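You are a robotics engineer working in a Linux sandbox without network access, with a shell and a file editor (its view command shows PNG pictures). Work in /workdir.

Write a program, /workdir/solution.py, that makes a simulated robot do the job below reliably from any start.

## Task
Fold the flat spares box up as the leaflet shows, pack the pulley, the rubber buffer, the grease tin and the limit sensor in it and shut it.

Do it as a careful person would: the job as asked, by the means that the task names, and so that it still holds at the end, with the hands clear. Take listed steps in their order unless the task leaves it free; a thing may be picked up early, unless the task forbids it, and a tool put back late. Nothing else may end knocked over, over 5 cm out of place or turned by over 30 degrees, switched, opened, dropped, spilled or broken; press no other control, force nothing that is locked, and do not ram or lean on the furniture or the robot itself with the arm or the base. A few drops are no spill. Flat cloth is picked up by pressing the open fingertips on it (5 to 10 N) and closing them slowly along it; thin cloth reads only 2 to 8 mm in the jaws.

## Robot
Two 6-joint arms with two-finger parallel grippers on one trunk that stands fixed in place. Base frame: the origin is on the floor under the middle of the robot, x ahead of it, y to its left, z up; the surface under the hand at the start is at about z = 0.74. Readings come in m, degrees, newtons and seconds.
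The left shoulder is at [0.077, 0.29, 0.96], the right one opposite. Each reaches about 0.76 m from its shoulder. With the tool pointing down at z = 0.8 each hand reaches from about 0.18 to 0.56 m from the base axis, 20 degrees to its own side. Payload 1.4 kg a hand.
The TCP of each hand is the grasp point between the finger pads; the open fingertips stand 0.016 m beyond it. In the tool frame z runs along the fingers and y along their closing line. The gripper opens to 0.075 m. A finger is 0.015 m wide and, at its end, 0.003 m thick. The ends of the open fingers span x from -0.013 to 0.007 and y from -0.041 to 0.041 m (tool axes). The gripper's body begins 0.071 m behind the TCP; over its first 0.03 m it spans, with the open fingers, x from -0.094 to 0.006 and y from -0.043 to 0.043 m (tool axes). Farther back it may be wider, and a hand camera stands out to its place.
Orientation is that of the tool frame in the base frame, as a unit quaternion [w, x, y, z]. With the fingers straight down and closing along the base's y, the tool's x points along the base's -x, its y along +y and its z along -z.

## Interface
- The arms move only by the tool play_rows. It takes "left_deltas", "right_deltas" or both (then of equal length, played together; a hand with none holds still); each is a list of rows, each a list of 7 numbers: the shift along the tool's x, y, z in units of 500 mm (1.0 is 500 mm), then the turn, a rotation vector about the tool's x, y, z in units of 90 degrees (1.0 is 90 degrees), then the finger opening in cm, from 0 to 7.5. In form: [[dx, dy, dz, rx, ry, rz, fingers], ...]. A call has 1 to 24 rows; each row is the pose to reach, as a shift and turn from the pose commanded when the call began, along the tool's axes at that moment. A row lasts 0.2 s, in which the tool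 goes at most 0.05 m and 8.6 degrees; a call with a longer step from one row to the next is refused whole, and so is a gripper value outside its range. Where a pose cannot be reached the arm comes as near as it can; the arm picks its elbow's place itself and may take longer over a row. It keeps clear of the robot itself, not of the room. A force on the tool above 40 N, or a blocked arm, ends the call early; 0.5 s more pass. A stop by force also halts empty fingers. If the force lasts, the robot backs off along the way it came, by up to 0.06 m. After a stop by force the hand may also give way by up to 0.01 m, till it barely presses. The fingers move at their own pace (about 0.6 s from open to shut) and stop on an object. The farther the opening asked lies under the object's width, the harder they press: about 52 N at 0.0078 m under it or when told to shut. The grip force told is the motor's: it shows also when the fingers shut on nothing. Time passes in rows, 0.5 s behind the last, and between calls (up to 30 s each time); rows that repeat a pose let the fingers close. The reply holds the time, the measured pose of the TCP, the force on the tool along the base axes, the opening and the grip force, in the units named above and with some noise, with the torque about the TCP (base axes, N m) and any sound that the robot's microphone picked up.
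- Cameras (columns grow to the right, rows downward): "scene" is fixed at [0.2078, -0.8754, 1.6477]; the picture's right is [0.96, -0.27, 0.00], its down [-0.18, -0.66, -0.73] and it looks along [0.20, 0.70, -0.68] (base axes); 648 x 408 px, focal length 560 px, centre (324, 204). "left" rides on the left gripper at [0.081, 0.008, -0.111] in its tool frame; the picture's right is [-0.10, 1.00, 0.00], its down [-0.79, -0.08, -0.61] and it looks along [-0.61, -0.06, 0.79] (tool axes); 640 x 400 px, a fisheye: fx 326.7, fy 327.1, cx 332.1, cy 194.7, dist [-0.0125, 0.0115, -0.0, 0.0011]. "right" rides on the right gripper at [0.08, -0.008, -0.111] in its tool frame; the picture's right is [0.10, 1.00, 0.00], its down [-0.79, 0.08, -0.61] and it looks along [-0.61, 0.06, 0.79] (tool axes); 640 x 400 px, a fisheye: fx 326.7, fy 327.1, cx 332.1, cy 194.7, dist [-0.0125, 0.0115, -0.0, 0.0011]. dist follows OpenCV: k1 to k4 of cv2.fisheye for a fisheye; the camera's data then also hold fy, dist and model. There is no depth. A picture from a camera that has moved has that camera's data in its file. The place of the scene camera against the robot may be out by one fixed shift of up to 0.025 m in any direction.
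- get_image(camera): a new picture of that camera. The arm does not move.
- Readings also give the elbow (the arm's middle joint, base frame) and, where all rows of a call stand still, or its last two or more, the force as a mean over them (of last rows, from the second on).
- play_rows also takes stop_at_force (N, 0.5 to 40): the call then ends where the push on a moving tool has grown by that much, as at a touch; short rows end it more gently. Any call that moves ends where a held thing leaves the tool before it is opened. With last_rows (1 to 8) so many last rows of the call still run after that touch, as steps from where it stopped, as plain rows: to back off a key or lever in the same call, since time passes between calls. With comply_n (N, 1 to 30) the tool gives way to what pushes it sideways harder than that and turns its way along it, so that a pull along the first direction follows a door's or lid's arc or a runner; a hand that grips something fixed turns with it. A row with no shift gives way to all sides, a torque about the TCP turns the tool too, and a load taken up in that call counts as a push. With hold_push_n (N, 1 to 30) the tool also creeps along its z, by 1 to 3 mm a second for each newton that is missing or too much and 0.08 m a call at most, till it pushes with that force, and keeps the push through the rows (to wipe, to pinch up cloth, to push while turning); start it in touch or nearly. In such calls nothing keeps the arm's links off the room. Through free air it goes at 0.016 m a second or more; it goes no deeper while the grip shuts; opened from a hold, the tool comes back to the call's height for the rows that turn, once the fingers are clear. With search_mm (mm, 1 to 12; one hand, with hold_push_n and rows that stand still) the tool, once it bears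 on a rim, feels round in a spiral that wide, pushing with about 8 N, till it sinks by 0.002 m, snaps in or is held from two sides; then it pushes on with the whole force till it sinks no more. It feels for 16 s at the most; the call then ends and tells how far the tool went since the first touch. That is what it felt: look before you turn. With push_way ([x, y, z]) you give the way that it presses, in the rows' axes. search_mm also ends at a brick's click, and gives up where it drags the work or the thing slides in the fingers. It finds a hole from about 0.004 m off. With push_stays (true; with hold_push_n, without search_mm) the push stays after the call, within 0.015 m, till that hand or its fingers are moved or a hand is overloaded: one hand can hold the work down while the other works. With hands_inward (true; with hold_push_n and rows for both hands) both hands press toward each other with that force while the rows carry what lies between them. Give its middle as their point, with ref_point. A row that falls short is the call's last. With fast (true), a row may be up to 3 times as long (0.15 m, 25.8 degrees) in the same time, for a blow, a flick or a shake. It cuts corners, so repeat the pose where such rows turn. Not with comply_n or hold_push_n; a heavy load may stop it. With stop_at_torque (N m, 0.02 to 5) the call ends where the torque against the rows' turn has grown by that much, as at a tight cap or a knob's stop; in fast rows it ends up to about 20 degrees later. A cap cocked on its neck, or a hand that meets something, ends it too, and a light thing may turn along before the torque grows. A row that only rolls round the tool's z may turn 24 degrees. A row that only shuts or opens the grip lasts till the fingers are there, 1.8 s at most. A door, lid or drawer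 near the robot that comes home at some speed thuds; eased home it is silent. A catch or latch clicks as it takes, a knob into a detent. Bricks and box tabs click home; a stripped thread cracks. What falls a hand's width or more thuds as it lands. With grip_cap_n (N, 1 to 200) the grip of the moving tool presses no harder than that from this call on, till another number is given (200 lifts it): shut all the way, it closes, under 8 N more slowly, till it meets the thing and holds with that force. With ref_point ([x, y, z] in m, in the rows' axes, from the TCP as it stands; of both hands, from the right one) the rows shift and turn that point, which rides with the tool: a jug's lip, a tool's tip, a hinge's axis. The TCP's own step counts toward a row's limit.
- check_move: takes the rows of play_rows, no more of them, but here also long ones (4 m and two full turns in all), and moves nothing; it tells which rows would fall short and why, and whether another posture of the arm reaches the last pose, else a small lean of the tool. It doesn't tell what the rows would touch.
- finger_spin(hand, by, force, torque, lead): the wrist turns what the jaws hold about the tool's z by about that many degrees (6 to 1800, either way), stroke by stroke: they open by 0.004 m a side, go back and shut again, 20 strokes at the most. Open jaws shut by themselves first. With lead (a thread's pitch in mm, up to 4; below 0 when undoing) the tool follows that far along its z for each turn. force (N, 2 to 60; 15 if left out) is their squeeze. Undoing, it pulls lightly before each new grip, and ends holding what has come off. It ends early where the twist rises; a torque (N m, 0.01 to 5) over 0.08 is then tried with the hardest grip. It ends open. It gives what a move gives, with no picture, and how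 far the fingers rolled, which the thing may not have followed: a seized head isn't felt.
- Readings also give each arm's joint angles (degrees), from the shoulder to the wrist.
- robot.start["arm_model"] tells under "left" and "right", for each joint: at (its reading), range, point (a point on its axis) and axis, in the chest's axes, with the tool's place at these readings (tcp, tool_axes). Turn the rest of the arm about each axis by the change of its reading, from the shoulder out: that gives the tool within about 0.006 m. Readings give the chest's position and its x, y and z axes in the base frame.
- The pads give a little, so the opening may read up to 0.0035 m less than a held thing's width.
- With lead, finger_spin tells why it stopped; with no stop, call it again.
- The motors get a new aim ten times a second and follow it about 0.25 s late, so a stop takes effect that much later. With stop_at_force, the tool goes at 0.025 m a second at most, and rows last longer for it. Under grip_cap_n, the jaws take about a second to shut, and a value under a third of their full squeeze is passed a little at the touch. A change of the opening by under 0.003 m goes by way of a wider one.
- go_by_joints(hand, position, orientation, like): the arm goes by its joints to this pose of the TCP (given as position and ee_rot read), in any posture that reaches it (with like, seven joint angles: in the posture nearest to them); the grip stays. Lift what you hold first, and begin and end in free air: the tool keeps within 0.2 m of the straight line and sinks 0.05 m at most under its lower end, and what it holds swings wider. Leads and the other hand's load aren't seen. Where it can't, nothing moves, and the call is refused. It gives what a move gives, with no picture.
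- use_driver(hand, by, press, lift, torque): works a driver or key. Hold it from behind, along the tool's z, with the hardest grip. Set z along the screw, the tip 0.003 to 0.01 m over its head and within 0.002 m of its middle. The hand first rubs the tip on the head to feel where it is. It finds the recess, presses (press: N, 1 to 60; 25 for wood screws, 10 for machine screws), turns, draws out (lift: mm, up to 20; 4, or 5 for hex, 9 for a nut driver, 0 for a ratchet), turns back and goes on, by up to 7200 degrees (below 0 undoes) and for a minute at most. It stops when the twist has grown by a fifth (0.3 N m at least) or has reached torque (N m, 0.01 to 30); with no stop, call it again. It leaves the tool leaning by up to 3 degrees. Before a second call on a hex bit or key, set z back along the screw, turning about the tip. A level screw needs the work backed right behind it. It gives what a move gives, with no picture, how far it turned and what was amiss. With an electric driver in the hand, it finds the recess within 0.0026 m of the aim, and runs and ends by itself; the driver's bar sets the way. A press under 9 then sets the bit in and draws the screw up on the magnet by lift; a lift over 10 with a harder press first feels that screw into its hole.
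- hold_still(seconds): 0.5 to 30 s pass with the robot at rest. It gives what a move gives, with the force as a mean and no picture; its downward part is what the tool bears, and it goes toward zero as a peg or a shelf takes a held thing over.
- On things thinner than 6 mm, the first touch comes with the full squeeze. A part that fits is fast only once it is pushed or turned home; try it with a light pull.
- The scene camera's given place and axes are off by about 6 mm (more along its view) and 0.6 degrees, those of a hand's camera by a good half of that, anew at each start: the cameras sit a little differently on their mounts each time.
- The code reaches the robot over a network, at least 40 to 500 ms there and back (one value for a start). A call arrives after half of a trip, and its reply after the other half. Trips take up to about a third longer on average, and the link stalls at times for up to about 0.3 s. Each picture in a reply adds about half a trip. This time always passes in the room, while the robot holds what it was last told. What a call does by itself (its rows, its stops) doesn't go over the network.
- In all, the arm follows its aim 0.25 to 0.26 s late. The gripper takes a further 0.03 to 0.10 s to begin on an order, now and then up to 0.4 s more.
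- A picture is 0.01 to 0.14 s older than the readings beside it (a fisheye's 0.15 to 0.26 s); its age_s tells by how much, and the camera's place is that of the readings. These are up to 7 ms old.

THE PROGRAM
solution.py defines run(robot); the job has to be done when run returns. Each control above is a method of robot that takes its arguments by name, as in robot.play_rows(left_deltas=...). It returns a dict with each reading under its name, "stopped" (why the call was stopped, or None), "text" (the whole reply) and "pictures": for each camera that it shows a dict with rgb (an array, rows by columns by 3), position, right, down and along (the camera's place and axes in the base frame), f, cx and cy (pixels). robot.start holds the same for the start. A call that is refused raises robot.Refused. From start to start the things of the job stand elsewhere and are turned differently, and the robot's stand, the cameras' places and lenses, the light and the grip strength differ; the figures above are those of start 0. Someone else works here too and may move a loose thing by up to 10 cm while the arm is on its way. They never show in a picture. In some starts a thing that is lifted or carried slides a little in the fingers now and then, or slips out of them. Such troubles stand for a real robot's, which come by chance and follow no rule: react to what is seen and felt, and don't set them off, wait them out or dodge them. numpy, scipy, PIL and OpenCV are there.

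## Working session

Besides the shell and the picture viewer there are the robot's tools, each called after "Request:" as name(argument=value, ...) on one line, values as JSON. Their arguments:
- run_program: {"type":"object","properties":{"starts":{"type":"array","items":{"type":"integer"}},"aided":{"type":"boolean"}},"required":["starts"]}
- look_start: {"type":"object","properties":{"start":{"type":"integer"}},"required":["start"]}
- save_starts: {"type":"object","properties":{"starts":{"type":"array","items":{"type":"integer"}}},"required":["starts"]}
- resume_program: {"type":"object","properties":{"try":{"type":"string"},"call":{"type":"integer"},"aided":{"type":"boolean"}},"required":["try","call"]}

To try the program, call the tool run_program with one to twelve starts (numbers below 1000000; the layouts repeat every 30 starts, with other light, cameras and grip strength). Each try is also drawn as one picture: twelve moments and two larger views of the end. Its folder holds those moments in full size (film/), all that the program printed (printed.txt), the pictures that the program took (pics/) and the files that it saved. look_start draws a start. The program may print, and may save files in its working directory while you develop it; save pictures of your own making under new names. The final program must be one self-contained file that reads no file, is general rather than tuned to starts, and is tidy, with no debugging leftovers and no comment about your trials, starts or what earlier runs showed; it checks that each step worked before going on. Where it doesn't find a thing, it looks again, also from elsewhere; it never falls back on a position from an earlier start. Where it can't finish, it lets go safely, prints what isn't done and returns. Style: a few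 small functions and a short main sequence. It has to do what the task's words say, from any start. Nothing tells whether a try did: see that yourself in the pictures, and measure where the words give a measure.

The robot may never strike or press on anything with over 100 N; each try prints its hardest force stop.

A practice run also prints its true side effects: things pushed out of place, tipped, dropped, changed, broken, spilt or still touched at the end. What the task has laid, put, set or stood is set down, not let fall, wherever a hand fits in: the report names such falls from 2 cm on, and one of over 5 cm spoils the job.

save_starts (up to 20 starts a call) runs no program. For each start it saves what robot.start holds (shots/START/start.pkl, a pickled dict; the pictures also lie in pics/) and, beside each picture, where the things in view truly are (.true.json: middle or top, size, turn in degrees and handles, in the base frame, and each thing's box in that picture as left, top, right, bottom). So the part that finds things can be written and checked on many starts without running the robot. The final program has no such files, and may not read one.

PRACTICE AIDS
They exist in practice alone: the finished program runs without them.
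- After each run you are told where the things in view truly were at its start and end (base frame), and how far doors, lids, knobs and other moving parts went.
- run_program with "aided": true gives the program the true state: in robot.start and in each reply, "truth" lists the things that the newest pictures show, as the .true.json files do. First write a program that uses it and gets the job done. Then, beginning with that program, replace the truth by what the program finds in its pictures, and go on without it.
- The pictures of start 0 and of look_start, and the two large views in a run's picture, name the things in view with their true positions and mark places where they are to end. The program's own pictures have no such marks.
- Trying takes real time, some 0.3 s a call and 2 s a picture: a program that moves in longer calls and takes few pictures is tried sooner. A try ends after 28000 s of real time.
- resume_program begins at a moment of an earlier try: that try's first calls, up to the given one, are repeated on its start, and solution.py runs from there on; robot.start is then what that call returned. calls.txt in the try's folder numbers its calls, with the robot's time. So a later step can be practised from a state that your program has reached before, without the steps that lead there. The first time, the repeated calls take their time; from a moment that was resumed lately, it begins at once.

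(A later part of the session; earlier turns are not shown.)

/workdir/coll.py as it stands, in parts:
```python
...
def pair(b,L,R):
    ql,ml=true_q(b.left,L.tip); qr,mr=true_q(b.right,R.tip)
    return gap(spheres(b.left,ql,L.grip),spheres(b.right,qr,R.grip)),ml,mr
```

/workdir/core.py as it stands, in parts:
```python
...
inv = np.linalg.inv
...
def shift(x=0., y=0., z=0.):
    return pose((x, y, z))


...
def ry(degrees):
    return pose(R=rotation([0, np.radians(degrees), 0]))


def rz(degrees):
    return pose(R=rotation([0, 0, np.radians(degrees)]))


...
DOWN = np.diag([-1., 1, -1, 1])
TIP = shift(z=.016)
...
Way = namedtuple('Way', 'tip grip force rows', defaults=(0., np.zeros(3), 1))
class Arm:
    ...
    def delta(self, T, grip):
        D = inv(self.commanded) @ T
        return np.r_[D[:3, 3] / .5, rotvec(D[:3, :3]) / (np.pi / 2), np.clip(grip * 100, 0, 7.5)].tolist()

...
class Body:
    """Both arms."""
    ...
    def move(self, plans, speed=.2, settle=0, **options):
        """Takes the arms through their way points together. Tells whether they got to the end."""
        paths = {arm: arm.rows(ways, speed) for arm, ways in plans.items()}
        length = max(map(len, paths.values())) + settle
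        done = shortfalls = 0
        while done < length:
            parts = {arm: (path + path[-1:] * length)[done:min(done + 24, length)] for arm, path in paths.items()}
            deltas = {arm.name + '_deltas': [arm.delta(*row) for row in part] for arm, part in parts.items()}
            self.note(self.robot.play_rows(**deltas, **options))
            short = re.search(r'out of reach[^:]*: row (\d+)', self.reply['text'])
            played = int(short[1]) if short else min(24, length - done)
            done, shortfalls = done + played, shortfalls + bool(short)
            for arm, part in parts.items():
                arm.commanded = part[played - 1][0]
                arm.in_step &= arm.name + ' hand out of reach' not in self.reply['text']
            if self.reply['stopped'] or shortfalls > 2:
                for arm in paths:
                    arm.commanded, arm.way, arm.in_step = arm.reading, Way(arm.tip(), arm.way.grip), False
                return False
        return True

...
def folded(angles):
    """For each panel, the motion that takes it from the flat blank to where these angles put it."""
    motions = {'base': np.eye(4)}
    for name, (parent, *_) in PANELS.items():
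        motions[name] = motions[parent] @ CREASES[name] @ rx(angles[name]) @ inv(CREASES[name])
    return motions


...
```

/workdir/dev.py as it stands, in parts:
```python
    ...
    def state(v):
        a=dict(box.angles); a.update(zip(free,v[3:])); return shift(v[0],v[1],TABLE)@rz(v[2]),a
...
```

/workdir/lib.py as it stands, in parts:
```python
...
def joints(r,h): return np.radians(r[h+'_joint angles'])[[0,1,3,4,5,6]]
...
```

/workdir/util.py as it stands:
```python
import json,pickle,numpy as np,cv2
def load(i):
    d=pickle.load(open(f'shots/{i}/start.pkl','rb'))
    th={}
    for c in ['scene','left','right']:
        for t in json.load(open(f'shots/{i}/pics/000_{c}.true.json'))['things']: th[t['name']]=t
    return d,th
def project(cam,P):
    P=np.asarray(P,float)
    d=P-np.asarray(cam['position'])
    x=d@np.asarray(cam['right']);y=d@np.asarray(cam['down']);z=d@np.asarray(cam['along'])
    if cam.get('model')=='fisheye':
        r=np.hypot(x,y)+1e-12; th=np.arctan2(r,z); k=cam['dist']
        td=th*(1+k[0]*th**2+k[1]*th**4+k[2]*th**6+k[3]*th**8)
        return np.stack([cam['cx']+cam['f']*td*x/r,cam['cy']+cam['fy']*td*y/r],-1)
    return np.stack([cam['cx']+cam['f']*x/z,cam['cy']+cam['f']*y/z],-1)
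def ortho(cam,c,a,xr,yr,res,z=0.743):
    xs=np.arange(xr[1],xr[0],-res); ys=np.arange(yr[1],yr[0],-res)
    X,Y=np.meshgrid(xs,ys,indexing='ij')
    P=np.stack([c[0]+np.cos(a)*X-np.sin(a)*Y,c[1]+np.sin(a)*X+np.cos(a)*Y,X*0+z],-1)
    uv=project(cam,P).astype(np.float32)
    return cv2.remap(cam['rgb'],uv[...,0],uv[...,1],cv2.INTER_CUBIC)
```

```bash
cd /workdir; cat > v/m.py <<'E'
import sys; sys.path.insert(0,'/workdir')
from util import *
import re
L=pickle.load(open('runs/006_start7/log.pkl','rb')); print(L.keys(), L['shots'][0].keys(), L['shots'][0]['r'].keys(), L['start'].keys())
for sh in L['shots'][:36:3]: print(sh['name'],sh['r'][sh['name']+'_position'],sh['r'][sh['name']+'_ee_rot'])
seen={}
for i in range(30):
    d,th=load(i)
    for n,t in th.items():
        if 'size' in t: seen.setdefault(n,t['size'])
print(seen)
tiles=[]
for i in range(0,30,2):
    d,th=load(i); col=[]
    for n in ('pulley','grease tin','rubber buffer','limit sensor','white guide roller','round spacer'):
        best=None
        for c in ('left','right'):
            for t in json.load(open(f'shots/{i}/pics/000_{c}.true.json'))['things']:
                if t['name']==n:
                    b=t['box']; u,v=(b[0]+b[2])//2,(b[1]+b[3])//2
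                    if 20<u<620 and 20<v<380 and (best is None or b[2]-b[0]>best[0]): best=(b[2]-b[0],d['pictures'][c]['rgb'][v-20:v+20,u-20:u+20])
        col.append(cv2.resize(best[1],(80,80),interpolation=cv2.INTER_CUBIC) if best else np.zeros((80,80,3),np.uint8))
    tiles.append(np.vstack(col))
cv2.imwrite('v/a.png',np.hstack(tiles)[...,::-1])
E
python3 v/m.py 2>&1 | tail -32
```

```text
dict_keys(['log', 'shots', 'start']) dict_keys(['name', 'cam', 'truth', 'r', 'cmd']) dict_keys(['stopped', 'text', 't', 'left_position', 'left_ee_rot', 'left_force', 'left_mean force', 'left_ft_torque', 'left_grip_width', 'left_grip_force', 'left_joint angles', 'left_elbow', 'right_position', 'right_ee_rot', 'right_force', 'right_mean force', 'right_ft_torque', 'right_grip_width', 'right_grip_force', 'right_joint angles', 'right_elbow', "left joints allow a turn about the tool's z of", 'chest position', 'chest axes']) dict_keys(['stopped', 'text', 't', 'left_position', 'left_ee_rot', 'left_force', 'left_ft_torque', 'left_grip_width', 'left_grip_force', 'left_joint angles', 'left_elbow', 'right_position', 'right_ee_rot', 'right_force', 'right_ft_torque', 'right_grip_width', 'right_grip_force', 'right_joint angles', 'right_elbow', 'chest position', 'chest axes', 'truth', 'pictures', 'arm_model'])
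left [0.3906, 0.2387, 0.8247] [0.104, 0.49, 0.865, 0.013]
left [0.3406, 0.1166, 0.8848] [0.043, -0.339, 0.927, 0.157]
left [0.3444, 0.2143, 0.8782] [0.003, -0.078, 0.994, -0.07]
left [0.35, 0.1826, 0.8881] [0.055, 0.42, 0.906, 0.001]
left [0.4205, 0.0729, 0.8957] [-0.003, 0.635, 0.761, 0.134]
left [0.4435, 0.1, 0.8366] [0.087, -0.006, 0.996, 0.026]
right [0.3857, -0.0476, 0.8194] [0.037, 0.761, -0.644, -0.062]
right [0.3805, -0.012, 0.8633] [-0.081, 0.387, 0.912, 0.105]
right [0.3521, 0.006, 0.815] [-0.087, -0.327, 0.937, 0.088]
right [0.2959, -0.0899, 0.8773] [-0.043, 0.399, 0.916, -0.032]
right [0.3098, -0.0618, 0.8219] [-0.091, -0.61, 0.787, 0.017]
right [0.3949, -0.1234, 0.8184] [0.157, -0.51, 0.822, -0.197]
{'flat spares box': [0.143, 0.153, 0.003], 'pulley': [0.034, 0.034, 0.018], 'flat spares box inside': [0.116, 0.116], 'rubber buffer': [0.034, 0.034, 0.018], 'grease tin': [0.041, 0.041, 0.018], 'limit sensor': [0.044, 0.022, 0.017], 'white guide roller': [0.032, 0.032, 0.012], 'brass spacer': [0.017, 0.02, 0.012], 'orange bridge bar': [0.022, 0.104, 0.009], 'black carriage plate': [0.116, 0.124, 0.06], 'round spacer': [0.016, 0.016, 0.012]}
Traceback (most recent call last):
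  File "/workdir/v/m.py", line 20, in <module>
    b=t['box']; u,v=(b[0]+b[2])//2,(b[1]+b[3])//2
      ~^^^^^^^
KeyError: 'box'
```

View /workdir/v/a.png

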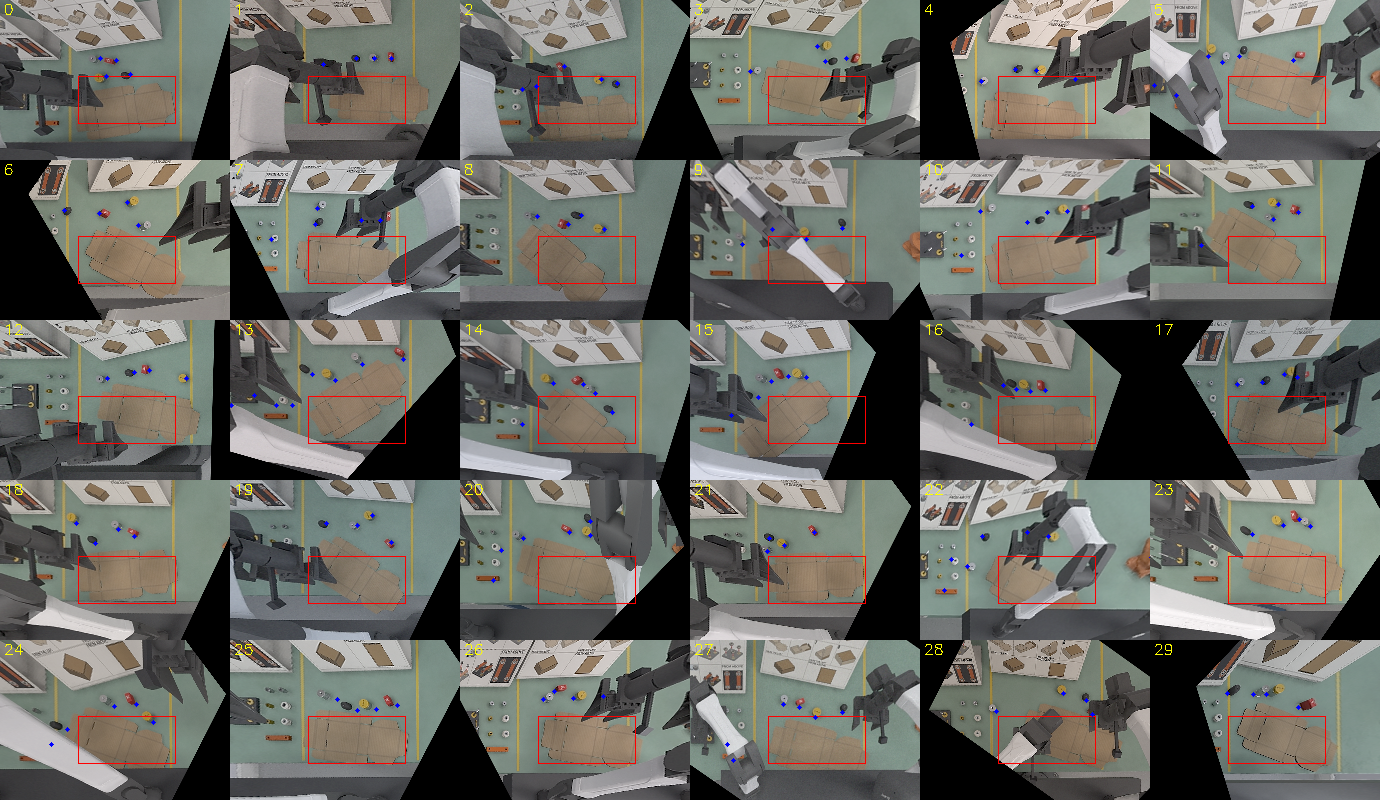

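```bash
cd /workdir; sed -i "s/if t\['name'\]==n:/if t['name']==n and 'box' in t:/; /^print\|^L=\|^for sh/d" v/m.py; python3 v/m.py 2>&1 | tail -3
```

```text
(no output)
```

View /workdir/v/a.png

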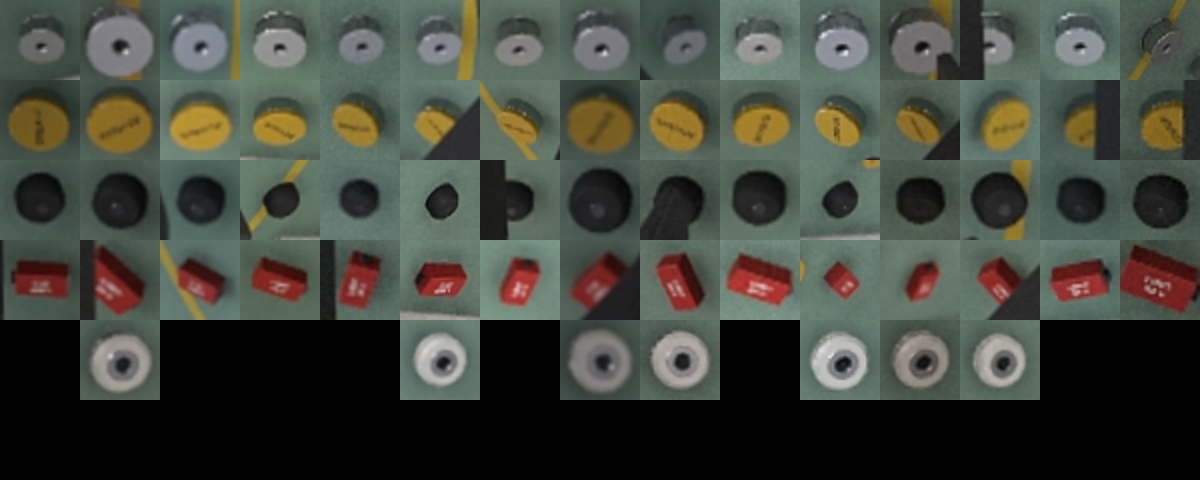

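```bash
cd /workdir; cat > solution.py <<'E'
import sys; sys.path.insert(0,'/workdir')
from core import *
def run(robot):
    b=Body(robot); out=open('out.txt','w')
    a=b.left
    b.move({b.right:[Way(shift(.32,-.3,.95)@DOWN)],a:[Way(shift(.36,.15,.85)@DOWN)]})
    texts=set()
    for y in (.24,.12,0,-.1):
        for yaw,lean in ((0,0),(0,15),(0,25),(0,-15),(-45,0),(-90,0)):
            xs=np.arange(.34,.12,-.01); lo,hi=-1,len(xs); why=''
            while hi-lo>1:
                m=(lo+hi)//2
                T=shift(xs[m],y,.745)@rz(yaw)@ry(-lean)@DOWN@inv(TIP)
                t=robot.check_move(left_deltas=[a.delta(T,.05)])['text']
                bad='short' in t and 'no row' not in t.lower() or 'out of reach' in t or 'meet' in t
                if len(texts)<4 and t[:30] not in {s[:30] for s in texts}: texts.add(t)
                if bad: hi=m; why=t
                else: lo=m
            print(y,yaw,lean,'ok to',round(xs[lo],2) if lo>=0 else None,why.replace('\n',' ')[:130],file=out,flush=True)
    print(texts,file=out)
E
```

```text
(no output)
```

Request:
run_program(starts=[0], aided=true)

```text
start 0: the program ran to its end; ended at 24 s after 110 calls; force stops 0; side effects: none; picture: runs/053_start0/film.png
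truly, at the start (base frame, m): flat spares box middle [0.3, 0.023, 0.741], turned -171.0 degrees; pulley middle [0.557, 0.098, 0.749], turned -125.0 degrees; flat spares box inside top [0.3, 0.021, 0.743], turned -171.0 degrees; rubber buffer middle [0.478, -0.052, 0.749], turned 93.0 degrees; grease tin middle [0.465, 0.067, 0.749], turned 170.0 degrees; limit sensor middle [0.547, 0.019, 0.748], turned -104.0 degrees; flat spares box lid middle [0.331, -0.17, 0.741], turned to 0.0 degrees (shut 90.0, open 0.0); flat spares box back wall middle [0.316, -0.076, 0.741], turned to -0.0 degrees (shut 90.0, open 0.0); flat spares box right lid wing middle [0.248, -0.187, 0.741], turned to 0.0 degrees (shut 90.0, open 0.0); flat spares box front wall middle [0.283, 0.122, 0.741], turned to -0.0 degrees (shut 90.0, open 0.0); flat spares box wall top middle [0.279, 0.148, 0.741], turned to -0.0 degrees (shut 90.0, open 0.0); flat spares box inner wall middle [0.275, 0.175, 0.741], turned to 0.0 degrees (shut 90.0, open 0.0); flat spares box right back ear middle [0.222, -0.091, 0.741], turned to 0.0 degrees (shut 90.0, open 0.0); flat spares box left front ear middle [0.377, 0.139, 0.741], turned to -0.0 degrees (shut 90.0, open 0.0); flat spares box left lid wing middle [0.416, -0.159, 0.741], turned to 0.0 degrees (shut 90.0, open 0.0); flat spares box left back ear middle [0.41, -0.06, 0.741], turned to 0.0 degrees (shut 90.0, open 0.0)
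truly, at the end (base frame, m): flat spares box middle [0.3, 0.023, 0.741], turned -171.0 degrees; pulley middle [0.557, 0.098, 0.749], turned -125.0 degrees; flat spares box inside top [0.3, 0.021, 0.743], turned -171.0 degrees; rubber buffer middle [0.478, -0.052, 0.749], turned 93.0 degrees; grease tin middle [0.465, 0.067, 0.749], turned 170.0 degrees; limit sensor middle [0.547, 0.019, 0.748], turned -104.0 degrees; flat spares box left front ear middle [0.377, 0.139, 0.741], turned to -0.0 degrees (shut 90.0, open 0.0); flat spares box wall top middle [0.279, 0.148, 0.741], turned to -0.0 degrees (shut 90.0, open 0.0); flat spares box front wall middle [0.283, 0.122, 0.741], turned to -0.0 degrees (shut 90.0, open 0.0); flat spares box inner wall middle [0.275, 0.175, 0.741], turned to 0.0 degrees (shut 90.0, open 0.0); flat spares box left side middle [0.394, 0.038, 0.741], turned to -0.0 degrees (shut 90.0, open 0.0); white guide roller middle [0.325, 0.29, 0.746], turned -90.0 degrees; white guide roller middle [0.4, 0.29, 0.746], turned -90.0 degrees; flat spares box right front ear middle [0.189, 0.108, 0.741], turned to -0.0 degrees (shut 90.0, open 0.0); steel thumb nut middle [0.47, 0.3, 0.747], turned 90.0 degrees; flat spares box lid flap middle [0.346, -0.259, 0.741], turned to 0.0 degrees (shut 90.0, open 0.0)
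truly, parts that move: flat spares box lid turns from 90 (shut) to 0 (open) degrees: 0 at the start, 0 to 0 on the way, 0 at the end; flat spares box back wall turns from 90 (shut) to 0 (open) degrees: -0 at the start, -0 to -0 on the way, -0 at the end; flat spares box right lid wing turns from 90 (shut) to 0 (open) degrees: 0 at the start, 0 to 0 on the way, 0 at the end; flat spares box front wall turns from 90 (shut) to 0 (open) degrees: -0 at the start, -0 to -0 on the way, -0 at the end; flat spares box wall top turns from 90 (shut) to 0 (open) degrees: -0 at the start, -0 to -0 on the way, -0 at the end; flat spares box inner wall turns from 90 (shut) to 0 (open) degrees: 0 at the start, 0 to 0 on the way, 0 at the end; flat spares box right back ear turns from 90 (shut) to 0 (open) degrees: 0 at the start, 0 to 0 on the way, 0 at the end; flat spares box left front ear turns from 90 (shut) to 0 (open) degrees: -0 at the start, -0 to -0 on the way, -0 at the end
```

```bash
cd /workdir; cut -c1-600 runs/053*/out.txt
```

```text
0.24 0 0 ok to 0.2 left hand would fall short: row 1 (row 1: the arm would meet the robot's body; short by 0.01 m and 0.0 degrees; no clear posture r
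0.24 0 15 ok to 0.3 left hand would fall short: row 1 (row 1: the arm would meet the robot's body; short by 0.01 m and 1.0 degrees; no clear posture r
0.24 0 25 ok to 0.32 left hand would fall short: row 1 (row 1: the arm would meet the robot's body; short by 0.009 m and 2.0 degrees; no clear posture 
0.24 0 -15 ok to 0.16 left hand would fall short: row 1 (row 1: the arm would meet the robot's body; short by 0.01 m and 1.0 degrees; no clear posture r
0.24 -45 0 ok to 0.2 left hand would fall short: row 1 (row 1: the arm would meet the robot's body; short by 0.003 m and 1.0 degrees; no clear posture 
0.24 -90 0 ok to 0.21 left hand would fall short: row 1 (row 1: the arm would meet the robot's body; short by 0.006 m and 2.0 degrees; no clear posture 
0.12 0 0 ok to 0.17 left hand would fall short: row 1 (row 1: the arm would meet the robot's body; short by 0.013 m and 0.0 degrees; no clear posture 
0.12 0 15 ok to 0.3 left hand would fall short: row 1 (row 1: the arm would meet the robot's body; short by 0.009 m and 1.0 degrees; no clear posture 
0.12 0 25 ok to 0.32 left hand would fall short: row 1 (row 1: the arm would meet the robot's body; short by 0.008 m and 2.0 degrees; no clear posture 
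0.12 0 -15 ok to 0.16 left hand would fall short: row 1 (row 1: the arm would meet the robot's body; short by 0.01 m and 1.0 degrees; no clear posture r
0.12 -45 0 ok to 0.19 left hand would fall short: row 1 (row 1: the arm would meet the robot's body; short by 0.015 m and 3.0 degrees; no clear posture 
0.12 -90 0 ok to 0.21 left hand would fall short: row 1 (row 1: the arm would meet the robot's body; short by 0.005 m and 2.0 degrees; no clear posture 
0 0 0 ok to 0.17 left hand would fall short: row 1 (row 1: the arm would meet the robot's body; short by 0.014 m and 0.0 degrees; no clear posture 
0 0 15 ok to 0.3 left hand would fall short: row 1 (row 1: the arm would meet the robot's body; short by 0.013 m and 1.0 degrees; no clear posture 
0 0 25 ok to 0.32 left hand would fall short: row 1 (row 1: the arm would meet the robot's body; short by 0.012 m and 2.0 degrees; no clear posture 
0 0 -15 ok to 0.16 left hand would fall short: row 1 (row 1: the arm would meet the robot's body; short by 0.012 m and 1.0 degrees; no clear posture 
0 -45 0 ok to 0.2 left hand would fall short: row 1 (row 1: the arm would meet the robot's body; short by 0.004 m and 1.0 degrees; no clear posture 
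0 -90 0 ok to 0.21 left hand would fall short: row 1 (row 1: the arm would meet the robot's body; short by 0.007 m and 2.0 degrees; no clear posture 
-0.1 0 0 ok to 0.17 left hand would fall short: row 1 (row 1: the arm would meet the robot's body; short by 0.018 m and 0.0 degrees; no clear posture 
-0.1 0 15 ok to 0.3 left hand would fall short: row 1 (row 1: the arm would meet the robot's body; short by 0.018 m and 1.0 degrees; no clear posture 
-0.1 0 25 ok to 0.32 left hand would fall short: row 1 (row 1: the arm would meet the robot's body; short by 0.016 m and 1.0 degrees; no clear posture 
-0.1 0 -15 ok to 0.16 left hand would fall short: row 1 (row 1: the arm would meet the robot's body; short by 0.015 m and 1.0 degrees; no clear posture 
-0.1 -45 0 ok to 0.2 left hand would fall short: row 1 (row 1: the arm would meet the robot's body; short by 0.007 m and 1.0 degrees; no clear posture 
-0.1 -90 0 ok to 0.21 left hand would fall short: row 1 (row 1: the arm would meet the robot's body; short by 0.009 m and 2.0 degrees; no clear posture 
{"left hand would fall short: row 1 (row 1: the arm would meet the robot's body; short by 0.026 m and 0.0 degrees; no clear posture reaches the last pose from here; it does with the tool turned by [0.0, 15.0, 0.0] degrees about the base axes)", 'every row is in reach'}
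```

```bash
cd /workdir; mkdir -p src; df -h . | tail -1; du -sh runs; cat > src/a_base.py <<'E'
"""Folds the flat spares box as its leaflet shows, packs the four parts in it and shuts it.

The hand cameras follow the outline of a hinged model of the box. The same fit calibrates the arms, whose
readings are some degrees off. Lengths are in metres, forces in newtons and the card's angles in degrees.
"""
import re
from collections import namedtuple

import cv2
import numpy as np
from numpy.linalg import inv, norm
from scipy.spatial.transform import Rotation


class Unfinished(Exception):
    """A step that could not be done."""


# ---------------------------------------------------------------- geometry

def pose(place=(0, 0, 0), axes=np.eye(3)):
    T = np.eye(4)
    T[:3, :3], T[:3, 3] = axes, place
    return T


def shift(x=0., y=0., z=0.):
    return pose((x, y, z))


def rotation(vector):
    return cv2.Rodrigues(np.array(vector, float))[0]


def rotvec(axes):
    return Rotation.from_matrix(axes).as_rotvec()


def rx(degrees):
    return pose(axes=rotation([np.radians(degrees), 0, 0]))


def ry(degrees):
    return pose(axes=rotation([0, np.radians(degrees), 0]))


def rz(degrees):
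    return pose(axes=rotation([0, 0, np.radians(degrees)]))


def cos(degrees):
    return np.cos(np.radians(degrees))


def sin(degrees):
    return np.sin(np.radians(degrees))


def bearing(vector):
    return np.degrees(np.arctan2(vector[1], vector[0]))


def twist(six):
    return pose(six[:3], rotation(six[3:]))


def apply(T, points):
    return np.asarray(points, float) @ T[:3, :3].T + T[:3, 3]


def between(A, B, share):
    turn = rotvec(A[:3, :3].T @ B[:3, :3])
    return pose(A[:3, 3] + share * (B[:3, 3] - A[:3, 3]), A[:3, :3] @ rotation(share * turn))


def steps(A, B, length, degrees):
    """How many steps of at most this length and turn lead from one pose to another."""
    turn = np.degrees(norm(rotvec(A[:3, :3].T @ B[:3, :3])))
    return max(1, int(np.ceil(max(norm(A[:3, 3] - B[:3, 3]) / length, turn / degrees))))


TABLE = .74
UP = np.array([0, 0, 1.])
DOWN = np.diag([-1., 1, -1, 1])     # fingers down, closing along y, camera toward the robot
TIP = shift(z=.016)


# ---------------------------------------------------------------- the arms

JOINTS = [0, 1, 3, 4, 5, 6]                             # those of the seven readings that move
STIFFNESS = np.array([250, 300, 300, 40, 12, 10.])      # of the joints' control, N m / rad
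FLEX = np.array([0, .0006, .0005, .011, .014, 0])       # that the motors don't read, rad / N m
FRICTION = np.radians([.06, .2, .1, .38, .6, .65])      # by how much each joint trails its command
CAMERAS = {'left': twist([.0805, .0079, -.1119, -.4966, -.5482, 1.6015]),
           'right': twist([.0804, -.0079, -.1114, -.5338, -.4839, 1.4151])}

# An arm's errors: joint offsets, place of its foot, seat of its camera, flex, and what is left near the last posture.
OFFSET, FOOT, SEAT, SAG, LOCAL = (slice(i, i + 6) for i in range(0, 30, 6))
ARM_DOUBT = np.r_[[.04] * 6, [.006] * 3, [.01] * 3, .002, .002, .004, [.003] * 3,
                  1e-4, .001, .001, .008, .012, .012, [.003] * 6]

# Where the fingertips are to be, their opening, the force they are to exert, and the least number of rows to take.
Way = namedtuple('Way', 'tip grip force rows', defaults=(0., np.zeros(3), 1))


class Arm:
    """The kinematics of one arm, and what it was last told."""

    def __init__(self, name, start, errors):
        model, chest = start['arm_model'][name], np.array([0, 0, start['chest position'][2]])
        self.name, self.side, self.errors = name, 1 if name == 'left' else -1, errors
        self.zero, self.limits = np.radians(model['at'])[JOINTS], np.radians(model['range'])[JOINTS]
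        self.points, self.axes = np.array(model['point'])[JOINTS] + chest, np.array(model['axis'])[JOINTS]
        self.axes /= norm(self.axes, axis=1)[:, None]
        self.tool = pose(model['tcp'] + chest, Rotation.from_matrix(np.transpose(model['tool_axes'])).as_matrix())
        self.errors[SAG] = FLEX
        self.read(start)
        self.commanded, self.in_step, self.slack = self.reading, True, np.zeros(6)
        self.way = Way(self.tip(), self.width)

    def read(self, reply):
        w, x, y, z = reply[self.name + '_ee_rot']
        self.reading = pose(reply[self.name + '_position'], Rotation.from_quat([x, y, z, w]).as_matrix())
        self.q = self.solve(self.reading, np.radians(reply[self.name + '_joint angles'])[JOINTS])[0]
        self.width = reply[self.name + '_grip_width']

    def chain(self, q):
        """The tool's pose, and each joint's axis with a point on it."""
        T, points, axes = np.eye(4), np.zeros((6, 3)), np.zeros((6, 3))
        for i, (point, axis) in enumerate(zip(self.points, self.axes)):
            points[i], axes[i] = apply(T, point), T[:3, :3] @ axis
            turn = rotation(axis * (q[i] - self.zero[i]))
            T = T @ pose(point - turn @ point, turn)
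        return T @ self.tool, axes, points

    def solve(self, goal, q):
        """The joint angles for a pose of the tool, and by how much they miss it."""
        for _ in range(60):
            T, axes, points = self.chain(q)
            miss = np.r_[goal[:3, 3] - T[:3, 3], .2 * rotvec(goal[:3, :3] @ T[:3, :3].T)]
            if norm(miss) < 2e-5:
                break
            J = np.c_[np.cross(axes, T[:3, 3] - points), .2 * axes]
            step = np.linalg.solve(J @ J.T + 1e-4 * np.eye(6), J @ miss)
            q, before = np.clip(q + step * min(1, .4 / abs(step).max()), *self.limits.T), q
            if norm(q - before) < 1e-4:
                break
        return q, norm(miss)

    def posture(self, tip, q):
        return self.solve(inv(self.foot()) @ tip @ inv(TIP), q)

    def reaches(self, tip):
        return self.posture(tip, self.zero)[1] < .001

    def weight(self, q):
        """The torques of gravity at the joints."""
        T, axes, p = self.chain(q)
        centres = np.array([p[0], (p[1] + p[2]) / 2, (p[2] + p[3]) / 2, (p[3] + p[4]) / 2, p[5], apply(T, [-.04, 0, -.09])])
        masses = np.array([0, 1.47, .98, .47, .4, .7])
        levers = np.cumsum((masses[:, None] * centres)[::-1], 0)[::-1] - np.cumsum(masses[::-1])[::-1, None] * p
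        return (axes * np.cross(levers, -9.81 * UP)).sum(1)

    def foot(self):
        return pose(self.points[0]) @ twist(self.errors[FOOT]) @ pose(-self.points[0])

    def unread(self, weight):
        return self.errors[OFFSET] + self.errors[LOCAL] + self.errors[SAG] * weight

    def hand(self, q, weight):
        """Where the unloaded tool truly is at these readings."""
        return self.foot() @ self.chain(q + self.unread(weight))[0]

    def tip(self):
        return self.hand(self.q, self.weight(self.q)) @ TIP

    def command(self, tip, force, before):
        """The pose to command so that the fingertips get to their place and push with this force."""
        q = self.posture(tip, before)[0]
        self.slack = np.clip(self.slack + 4 * (q - before), -FRICTION, FRICTION)
        T, axes, points = self.chain(q)
        torque = np.cross(axes, (T @ TIP)[:3, 3] - points) @ force
        aim = q + self.slack + torque * (1 / STIFFNESS + FLEX) - self.unread(self.weight(q))
        return self.chain(np.clip(aim, *(self.limits + [.02, -.02]).T))[0], q

    def rows(self, ways, speed):
        """The way points as one pose to command and one finger opening for each row."""
        rows, before = [], self.commanded
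        q = self.posture(self.way.tip, self.q)[0]
        for way in ways:
            last, self.way = self.way, way
            count = max(way.rows, steps(last.tip, way.tip, speed * .2, 8))
            for s in np.arange(1, count + 1) / count:
                T, q = self.command(between(last.tip, way.tip, s), (1 - s) * last.force + s * way.force, q)
                parts = steps(before, T, .048, 8.4)
                rows += [(between(before, T, (k + 1) / parts), (1 - s) * last.grip + s * way.grip) for k in range(parts)]
                before = T
        return rows

    def delta(self, T, grip):
        step = inv(self.commanded) @ T
        return np.r_[step[:3, 3] / .5, rotvec(step[:3, :3]) / (np.pi / 2), np.clip(grip * 100, 0, 7.5)].tolist()


# ---------------------------------------------------------------- the box

CARD = .0026

# In the blank's frame: y points to the front wall, x to the side far from the robot. Heading is the way from the
# crease to the free edge. The outline is that of the far half, or of the far one of a pair.
Panel = namedtuple('Panel', 'parent crease heading length outline')
PANELS = {
    'base': Panel(None, (0, 0), 0, 0, [(.0715, .0765), (.0715, -.0765)]),
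    'front wall': Panel('base', (0, .0765), 90, .0471, [(.0728, .1236), (.0728, .0765)]),
    'wall top': Panel('front wall', (0, .1236), 90, .0069, [(.068, .1305), (.068, .1236)]),
    'inner wall': Panel('wall top', (0, .1305), 90, .0458, [(.021, .1763), (.022, .1792), (.055, .1792), (.056, .1763),
                                                           (.067, .1763), (.067, .1305)]),
    'back wall': Panel('base', (0, -.0765), -90, .0471, [(.0728, -.0765), (.0728, -.1236)]),
    'lid': Panel('back wall', (0, -.1236), -90, .143, [(.0675, -.1236), (.0675, -.2666)]),
    'flap': Panel('lid', (0, -.2666), -90, .0385, [(.0624, -.2666), (.0514, -.3051)]),
    'far side': Panel('base', (.0715, 0), 0, .0472, [(.0715, .0732), (.1187, .0732), (.1187, -.0732), (.0715, -.0732)]),
    'far front ear': Panel('far side', (.0955, .0732), 90, .0606, [(.0745, .0732), (.0745, .1338), (.1063, .1338),
                                                                  (.1169, .115), (.1169, .0732)]),
    'far back ear': Panel('far side', (.0955, -.0732), -90, .0545, [(.074, -.0732), (.074, -.1277), (.1065, -.1277),
                                                                   (.1168, -.108), (.1168, -.0732)]),
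    'far wing': Panel('lid', (.067, -.1953), 0, .0392, [(.067, -.128), (.0753, -.1302), (.0875, -.1416), (.099, -.1574),
                                                       (.1062, -.1735), (.1062, -.245), (.067, -.26)]),
}


def complete(panels):
    """Adds the near halves and the near ones of each pair."""
    for name, panel in list(panels.items()):
        mirror = [(-x, y) for x, y in panel.outline]
        if name.startswith('far'):
            panels[name.replace('far', 'near')] = Panel(panel.parent.replace('far', 'near'), (-panel.crease[0], panel.crease[1]),
                                                        180 - panel.heading, panel.length, mirror)
        else:
            panels[name] = panel._replace(outline=panel.outline + mirror[::-1])


def sample_outlines():
    """Points some 4 mm apart round each panel: the panel's number, the point and the direction of its edge."""
    samples = []
    for number, panel in enumerate(PANELS.values()):
        corners = np.c_[panel.outline, np.zeros(len(panel.outline))]
        for a, b in zip(corners, np.roll(corners, -1, 0)):
            count = round(norm(b - a) / .004)
            samples += [(number, a + (b - a) * (k + .5) / count, (b - a) / norm(b - a)) for k in range(count) if count > 1]
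    return map(np.array, zip(*samples))


complete(PANELS)
OWNERS, POINTS, TANGENTS = sample_outlines()
FACES = np.stack([POINTS, POINTS + CARD * UP])
# For each crease, a frame with x along it, y along the unfolded panel and z the way that it folds.
CREASES = {name: shift(*panel.crease, CARD / 2) @ rz(panel.heading - 90) for name, panel in PANELS.items()}
# The state of the box. The two creases of the narrow wall top are taken to bend alike.
STATE = ['x', 'y', 'heading'] + [name for name in PANELS if name not in ('base', 'wall top')]


class Box:
    """Where the box lies and how far each crease is folded."""

    def __init__(self, state):
        self.state = state

    def __getitem__(self, name):
        return self.state[STATE.index('inner wall' if name == 'wall top' else name)]

    def __setitem__(self, name, value):
        self.state[STATE.index(name)] = value

    @property
    def pose(self):
        return shift(self['x'], self['y'], TABLE) @ rz(self['heading'])

    def motions(self, changed=()):
        """For each panel, the motion from the blank's frame to where it is, or would be with some angles changed."""
        motions = {'base': self.pose}
        for name, panel in list(PANELS.items())[1:]:
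            angle = changed[name] if name in changed else self[name]
            motions[name] = motions[panel.parent] @ CREASES[name] @ rx(angle) @ inv(CREASES[name])
        return motions

    def crease(self, name, changed=()):
        return self.motions(changed)[PANELS[name].parent] @ CREASES[name]

    def place(self, points, owners=OWNERS):
        """Where these points of the blank are now."""
        motions = np.array(list(self.motions().values()))[owners]
        return np.einsum('nij,...nj->...ni', motions[:, :3, :3], points) + motions[:, :3, 3]
E
cat > src/b_see.py <<'E'


# ---------------------------------------------------------------- seeing

TABLE_COLOUR = np.array([.82, 1, .905])
# The outline of an open finger in the tool's frame: (y, z) along its outer edge and (x, z) along its inner one.
FINGER_OUTER = np.array([(3.4, 14), (4.1, 10), (4.9, 4), (6.5, -2), (7, -8), (9.1, -14), (12.5, -22), (15.8, -30),
                         (19.1, -38)]) / 1000
FINGER_INNER = np.array([(-4.1, 14), (-5.5, 10), (-10.6, 4), (-17.9, -2), (-25.1, -10), (-29.4, -18), (-33.1, -26),
                         (-38, -34)]) / 1000


def pixels(image, uv):
    """The image's values at these places; zero outside it."""
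    places = np.float32(uv).reshape(len(uv), -1, 2)
    return cv2.remap(image, places, None, cv2.INTER_LINEAR).reshape(uv.shape[:-1] + image.shape[2:])


def across(tangents):
    return tangents[:, ::-1] * [1, -1] / (norm(tangents, axis=1)[:, None] + 1e-9)


class View:
    """A hand camera's picture, with the posture that it was taken in."""

    def __init__(self, arm, picture):
        self.arm, self.lens, self.q, self.weight = arm, picture, arm.q, arm.weight(arm.q)
        self.rgb = cv2.GaussianBlur(np.float32(picture['rgb']), (0, 0), .8)
        table = self.rgb[self.rgb[..., 0] < .9 * self.rgb[..., 1] - 3]
        if len(table) > 3000:
            self.rgb *= TABLE_COLOUR / np.median(table / table[:, 1:2], 0)
        red, green, blue = cv2.split(self.rgb)
        self.hue = (red - green) / (red + green + 20)
        is_card = (self.hue > .04) & (self.hue < .2) & (blue > .5 * green)
        self.card = np.float32(is_card) - (self.hue < -.045)        # 1 on card, -1 on the table, else 0

    def camera(self):
        return self.arm.hand(self.q, self.weight) @ CAMERAS[self.arm.name] @ twist(self.arm.errors[SEAT])

    def project(self, points, camera=None):
        x, y, z = np.moveaxis(apply(inv(self.camera() if camera is None else camera), points), -1, 0)
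        radius = np.hypot(x, y) + 1e-9
        angle = np.minimum(np.arctan2(radius, z), 1.8)
        scale = angle * np.polyval([*self.lens['dist'][::-1], 1], angle ** 2) / radius
        return np.stack([self.lens['cx'] + self.lens['f'] * scale * x, self.lens['cy'] + self.lens['fy'] * scale * y], -1)

    def silhouette(self, outlines):
        mask = np.zeros(self.card.shape, np.uint8)
        for face in np.int32(outlines * 8):
            for polygon in np.split(face, np.flatnonzero(np.diff(OWNERS)) + 1):
                cv2.fillPoly(mask, [polygon], 1, shift=3)
        return mask

    def overlap(self, points):
        """The pixels of card, less those of table, that a box with these outline points would cover."""
        return self.card[self.silhouette(self.project(points)) > 0].sum()

    def contour(self, box):
        """The model's outer contour: points of the blank, their panels, their pixels and the normals there."""
        outlines = self.project(box.place(FACES))
        mask = self.silhouette(outlines)
        tangents = self.project(box.place(POINTS + .004 * TANGENTS)) - outlines[0]
        index = np.tile(np.flatnonzero(norm(tangents, axis=1) > 1.5), 2)
        normals = across(tangents[index]) * np.repeat([1, -1], len(index) // 2)[:, None]
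        face = (outlines[:, index] * normals).sum(2).argmax(0)
        uv = outlines[face, index]
        outer = ~pixels(mask, uv[:, None] + normals[:, None] * np.c_[[2.5, 5, 9]]).any(1)
        outer &= (uv > 4).all(1) & (uv < np.array(mask.shape[::-1]) - 5).all(1)
        return FACES[face, index][outer], OWNERS[index][outer], uv[outer], normals[outer]


def find_edges(image, sides, uv, normals, reach):
    """How far along each normal the image falls off, with `sides` positive before and negative after; NaN if nowhere."""
    offsets = np.arange(-reach - 3, reach + 3.1, .5)
    lines = uv[:, None] + normals[:, None] * offsets[:, None]
    values, signs = pixels(image, lines), pixels(sides, lines)
    fall = values[:, 4:-8] - values[:, 8:-4]
    score = fall * (signs[:, :-12] > .5) * (signs[:, 12:] < -.5) * np.exp(-.5 * (offsets[6:-6] / reach) ** 2)
    best = score.argmax(1)
    near = np.take_along_axis(fall, np.clip(best[:, None] + np.arange(-3, 4), 0, fall.shape[1] - 1), 1)
    near = np.maximum(near - .5 * near.max(1, keepdims=True), 1e-9)
    return np.where(score.max(1) > .03, offsets[6:-6][best] + near @ np.arange(-1.5, 2, .5) / near.sum(1), np.nan)


class Tracker:
    """A Kalman filter over the errors of both arms and the state of the box."""
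    ARMS = {'left': slice(0, 30), 'right': slice(30, 60)}
    BOX = slice(60, None)

    def __init__(self):
        self.state = np.zeros(60 + len(STATE))
        self.spread = np.diag(np.r_[ARM_DOUBT, ARM_DOUBT, np.ones(len(STATE))] ** 2)
        self.box = Box(self.state[self.BOX])

    def doubt_box(self, place, angles):
        """Drops what is known of the box but its present estimate."""
        self.spread[self.BOX] = self.spread[:, self.BOX] = 0
        self.spread[self.BOX, self.BOX] = np.diag(np.r_[place, place, 400 * place, angles] ** 2)

    def doubt_posture(self, arm, change):
        """The local part of an arm's errors fades as its joints turn."""
        local, kept = np.arange(60)[self.ARMS[arm.name]][LOCAL], np.exp(-.1 - norm(change))
        self.state[local] *= kept
        self.spread[local] *= kept
        self.spread[:, local] *= kept
        self.spread[local, local] += (1 - kept ** 2) * ARM_DOUBT[LOCAL] ** 2

    def update(self, predict, normals, offsets, prior, noise):
        """One robust Gauss-Newton step toward the edges found. Gives the state's covariance after it."""
        found = np.isfinite(offsets)
        now, doubts = predict(), np.sqrt(np.diag(self.spread))
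        slopes = np.zeros((found.sum(), len(self.state)))
        for i, step in enumerate(doubts * .01):
            self.state[i] += step
            slopes[:, i] = ((predict() - now) * normals).sum(1)[found] / step
            self.state[i] -= step
        offsets = misfit = offsets[found]
        misfit, offsets = misfit * .3, offsets + slopes @ (self.state - prior)
        for _ in range(4):
            weighted = slopes.T / (noise ** 2 + (2 * misfit) ** 2)
            spread = np.linalg.solve(np.eye(len(prior)) + self.spread @ weighted @ slopes, self.spread)
            self.state[:] = prior + spread @ weighted @ offsets
            misfit = offsets - slopes @ (self.state - prior)
        return (spread + spread.T) / 2

    def seat_camera(self, view):
        """Finds how the camera sits on the hand from the outline of the open fingers."""
        half, points, tangents, outward = view.arm.width / 2, [], [], []
        for side in (1, -1):
            outer = [(.006, side * (half + y), z) for y, z in FINGER_OUTER]
            inner = [(x, side * half, z) for x, z in FINGER_INNER]
            points += outer + inner
            tangents += [*np.gradient(outer, axis=0), *np.gradient(inner, axis=0)]
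            outward += [(0, side * .001, 0)] * len(outer) + [(-.001, 0, 0)] * len(inner)

        def predict(aside=0):
            return view.project(np.add(points, aside), CAMERAS[view.arm.name] @ twist(view.arm.errors[SEAT]))

        normals = across(predict(np.array(tangents) * .1) - predict())
        normals *= np.sign(((predict(outward) - predict()) * normals).sum(1))[:, None]
        dark, prior = -np.log(view.rgb.max(2) + 8), self.state.copy()
        sides = np.sign(dark - cv2.blur(dark, (11, 11)))
        for reach in (14, 8, 4, 2):
            offsets = find_edges(dark / 4, sides, predict(), normals, reach)
            spread = self.update(predict, normals, offsets, prior, max(1, reach / 3))
        self.spread = spread

    def follow(self, view, reaches=(20, 10, 5, 3)):
        """Fits the model to the edges between card and table. Gives the share of its contour that then agrees."""
        prior, spread = self.state.copy(), self.spread
        for reach in reaches:
            points, owners, uv, normals = view.contour(self.box)
            if len(uv) < 10:
                return 0
            offsets = find_edges(view.hue, view.card, uv, normals, reach)
            spread = self.update(lambda: view.project(self.box.place(points, owners)), normals, offsets, prior,
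                                 max(1.2, reach / 3))
        self.spread = spread
        return self.agreement(view)

    def agreement(self, view):
        _, _, uv, normals = view.contour(self.box)
        inside, outside = (pixels(view.card, uv + normals * step) for step in (-2.5, 2.5))
        right, wrong = ((inside > .5) & (outside < -.5)).sum(), ((inside < -.5) | (outside > .5)).sum()
        return right / (right + wrong + 2)

    def scan(self, views, name, values, pull=0.):
        """Sets one figure of the box to the value at which it best covers the card; `pull` favours the present one."""
        present, scores = self.box[name], []
        for value in values:
            self.box[name] = value
            points = self.box.place(FACES)
            scores.append(sum(view.overlap(points) for view in views) - pull * abs(value - present))
        self.box[name] = values[np.argmax(scores)]
        return max(scores)

    def search(self, views, scale=1.):
        """Shifts and turns the box to where it best covers the card."""
        for step in scale * np.array([.04, .015, .015, .005]):
            for name, unit in (('y', 1), ('x', 1), ('heading', 300)):
                score = self.scan(views, name, self.box[name] + step * unit * np.arange(-3, 4))
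        return score

    def find_blank(self, views):
        tries = []
        for heading in range(-180, 180, 60):
            self.box.state[:3] = .35 - .06 * sin(heading), .06 * cos(heading), heading
            tries.append((self.search(views), *self.box.state[:3]))
        self.box.state[:3] = max(tries)[1:]
E
cat > t3.py <<'E'
import pickle,time,sys
exec(open('src/a_base.py').read()+open('src/b_see.py').read())
np.set_printoptions(precision=1,suppress=True,linewidth=200)
def trial(st,verbose=False):
    L=pickle.load(open(f'runs/006_start{st}/log.pkl','rb')); S=L['start']
    tr=Tracker(); arms={n:Arm(n,S,tr.state[s]) for n,s in tr.ARMS.items()}
    t=time.time()
    for n,a in arms.items(): tr.seat_camera(View(a,S['pictures'][n]))
    if verbose: print('seat',[a.errors[SEAT]*1000 for a in arms.values()],time.time()-t)
    shots=[s for p in zip(L['shots'][:18],L['shots'][18:]) for s in p]; views=[]
    for sh in shots: a=arms[sh['name']]; a.read(sh['r']); views.append(View(a,sh['cam']))
    t=time.time(); tr.find_blank(views[:4]); th=[x for x in S['truth'] if x['name']=='flat spares box'][0]
    if verbose: print('blank',tr.box.state[:3]*[1000,1000,1],th['centre'],th['yaw']+180,time.time()-t)
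    tr.doubt_box(.03,[.3]*13); last={n:np.zeros(6) for n in arms}; E=[]
    for i,v in enumerate(views):
        t=time.time(); a=v.arm
        if i>=6: tr.doubt_box(1e-3 if FIX else .004,[1]*13)
        tip=lambda: inv(tr.box.pose)@a.hand(v.q,v.weight)@TIP
        before=tip(); tr.doubt_posture(a,v.q-last[a.name]); last[a.name]=v.q
        g=tr.follow(v,(40,20,10,5,3) if i<6 else (20,10,5,3)); after=tip()
        e=np.r_[(after-before)[:3,3]*1000,np.degrees(rotvec(after[:3,:3]@before[:3,:3].T))]; E.append(e)
        if verbose and (i<10 or g<.9): print(a.name[0],round(g,2),e,tr.box.state[:3]*[1000,1000,1],abs(tr.box.state[3:]).max().round(1),round(time.time()-t,2))
    print(st,'rms',np.sqrt((np.array(E[6:])**2).mean(0)),tr.box.state[:3]*[1000,1000,1])
FIX=0
for st in (7,18,26): trial(st,True)
E
python3 t3.py
```

```text
/dev/vda        252G  2.5G   79G   4% /
836M	runs
seat [array([ 2.2,  2.8,  5.3, -0.4,  1. ,  0.5]), array([ 3.2,  0.4, -1.4, -0.2,  1.4,  0.4])] 0.10826778411865234
blank [345. 100.  -6.] [0.352, 0.1, 0.741] 354.0 1.7119028568267822
l 0.99 [-2.3 -2.2  3.8 -1.1 -2.7 -0.9] [359.8  95.1  -5.6] 0.1 0.2
r 0.99 [ 9.6  2.1  0.2  1.  -1.9  0.2] [359.9  96.8  -5.6] 0.1 0.2
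l 0.86 [ 1.1  0.2 -0.1  0.5  0.1 -0.1] [360.5  98.1  -6.1] 0.1 0.2
r 0.98 [-0.   0.3  1.4  0.3 -0.2  0. ] [361.1  98.5  -6.1] 0.1 0.2
l 0.98 [-0.3 -0.8 -0.4  0.1  0.1  0. ] [361.2  98.1  -6.1] 0.1 0.21
r 0.97 [-0.2 -2.4 -0.7 -0.3 -0.2 -0.1] [360.9  97.5  -6.2] 0.1 0.2
l 0.99 [ 0.8  2.6  0.   0.  -0.2  0. ] [360.6  96.8  -6. ] 0.4 0.16
r 0.98 [ 2.1 -1.4  1.3  0.2 -0.3  0.1] [360.1  98.1  -6.1] 0.5 0.17
l 0.98 [-1.9  1.1  0.4 -0.  -0.   0.1] [361.1  97.3  -6.2] 0.6 0.16
r 0.99 [ 0.9 -1.5 -1.1 -0.1  0.1 -0.1] [360.4  98.4  -6.1] 0.6 0.17
7 rms [1.2 1.4 0.7 0.1 0.1 0.2] [360.7  98.2  -6. ]
seat [array([-0.3, -0.3,  3.7,  0.1, -0.1,  0. ]), array([-0. ,  2.1,  2.3, -0.7,  0.2,  0.6])] 0.09229516983032227
blank [347.  25.   6.] [0.36, 0.019, 0.741] 5.0 1.7534310817718506
l 0.99 [-12.6  -2.7   4.5  -3.5  -3.5  -0.5] [375.   13.3   5.8] 0.1 0.2
r 0.99 [18.2 -3.5  3.   1.8 -2.3  0.6] [372.3  17.1   4.9] 0.1 0.2
l 0.98 [ 0.2  0.4 -1.1  0.6  0.1 -0.1] [373.1  17.2   4.4] 0.1 0.2
r 0.98 [0.3 1.3 0.5 0.1 0.  0. ] [372.3  16.2   4.3] 0.1 0.2
l 0.98 [ 0.4 -1.1 -0.8 -0.1 -0.1  0.1] [372.4  16.3   4.3] 0.1 0.2
r 0.99 [ 1.2 -0.7 -1.1  0.1 -0.  -0.2] [372.5  16.2   4.3] 0.2 0.2
l 0.98 [-2.2  0.1  1.  -0.  -0.  -0.1] [373.5  16.2   4.5] 0.4 0.16
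r 0.97 [ 1.3  2.3 -0.3  0.1  0.1  0.4] [373.   15.4   4.3] 0.4 0.16
l 0.98 [ 4.4 -0.6 -1.3  0.1 -0.  -0.1] [370.3  15.8   4.4] 0.4 0.16
r 0.97 [-0.5 -1.4 -0.4 -0.1 -0.1 -0.3] [370.3  16.7   4.6] 0.4 0.16
r 0.86 [ 0.6  2.3 -0.2  0.   0.1  0.3] [372.6  15.8   4.2] 1.3 0.16
18 rms [1.6 1.4 0.6 0.1 0.1 0.3] [371.9  16.2   4.5]
seat [array([-3.9,  0.5,  1.9, -0. , -1.1,  0.8]), array([ 0.2, -3.7,  1. ,  0.7,  0.3,  0.5])] 0.08127117156982422
blank [342.   30.  -10.5] [0.351, 0.028, 0.741] 350.0 1.6750900745391846
l 0.99 [-4.8 -3.   5.5  0.2 -3.9 -1.2] [363.4  24.6 -10.1] 0.1 0.2
r 0.97 [17.7  4.7  2.9 -0.7 -0.8  3.7] [354.   20.8 -12.6] 0.1 0.2
l 0.98 [-0.5 -1.3 -0.2  0.1 -0.  -0.2] [355.4  19.8 -12.6] 0.1 0.2
r 0.98 [-0.9 -5.3  0.3 -0.2 -0.3 -0. ] [359.6  21.8 -11.6] 0.1 0.2
l 0.98 [ 0.5 -1.2 -0.4  0.  -0.1  0.2] [359.2  22.3 -11.5] 0.1 0.21
r 0.97 [-1.1 -2.8 -1.3 -0.2  0.1 -0.1] [358.   21.3 -11.8] 0.1 0.2
l 0.99 [ 1.2  2.4 -0.1  0.   0.   0.1] [357.5  20.8 -11.7] 0.4 0.16
r 0.97 [-0.6 -0.6  0.8  0.2 -0.2  0.1] [358.2  21.5 -11.7] 0.5 0.16
l 0.98 [ 0.4 -0.1  0.6 -0.  -0.1 -0.2] [358.2  21.3 -11.6] 0.7 0.16
r 0.99 [ 1.6  0.4  0.4  0.3 -0.1  0. ] [357.6  21.8 -11.6] 0.8 0.16
26 rms [1.6 1.4 0.6 0.1 0.1 0.2] [357.7  19.9 -11.6]
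```

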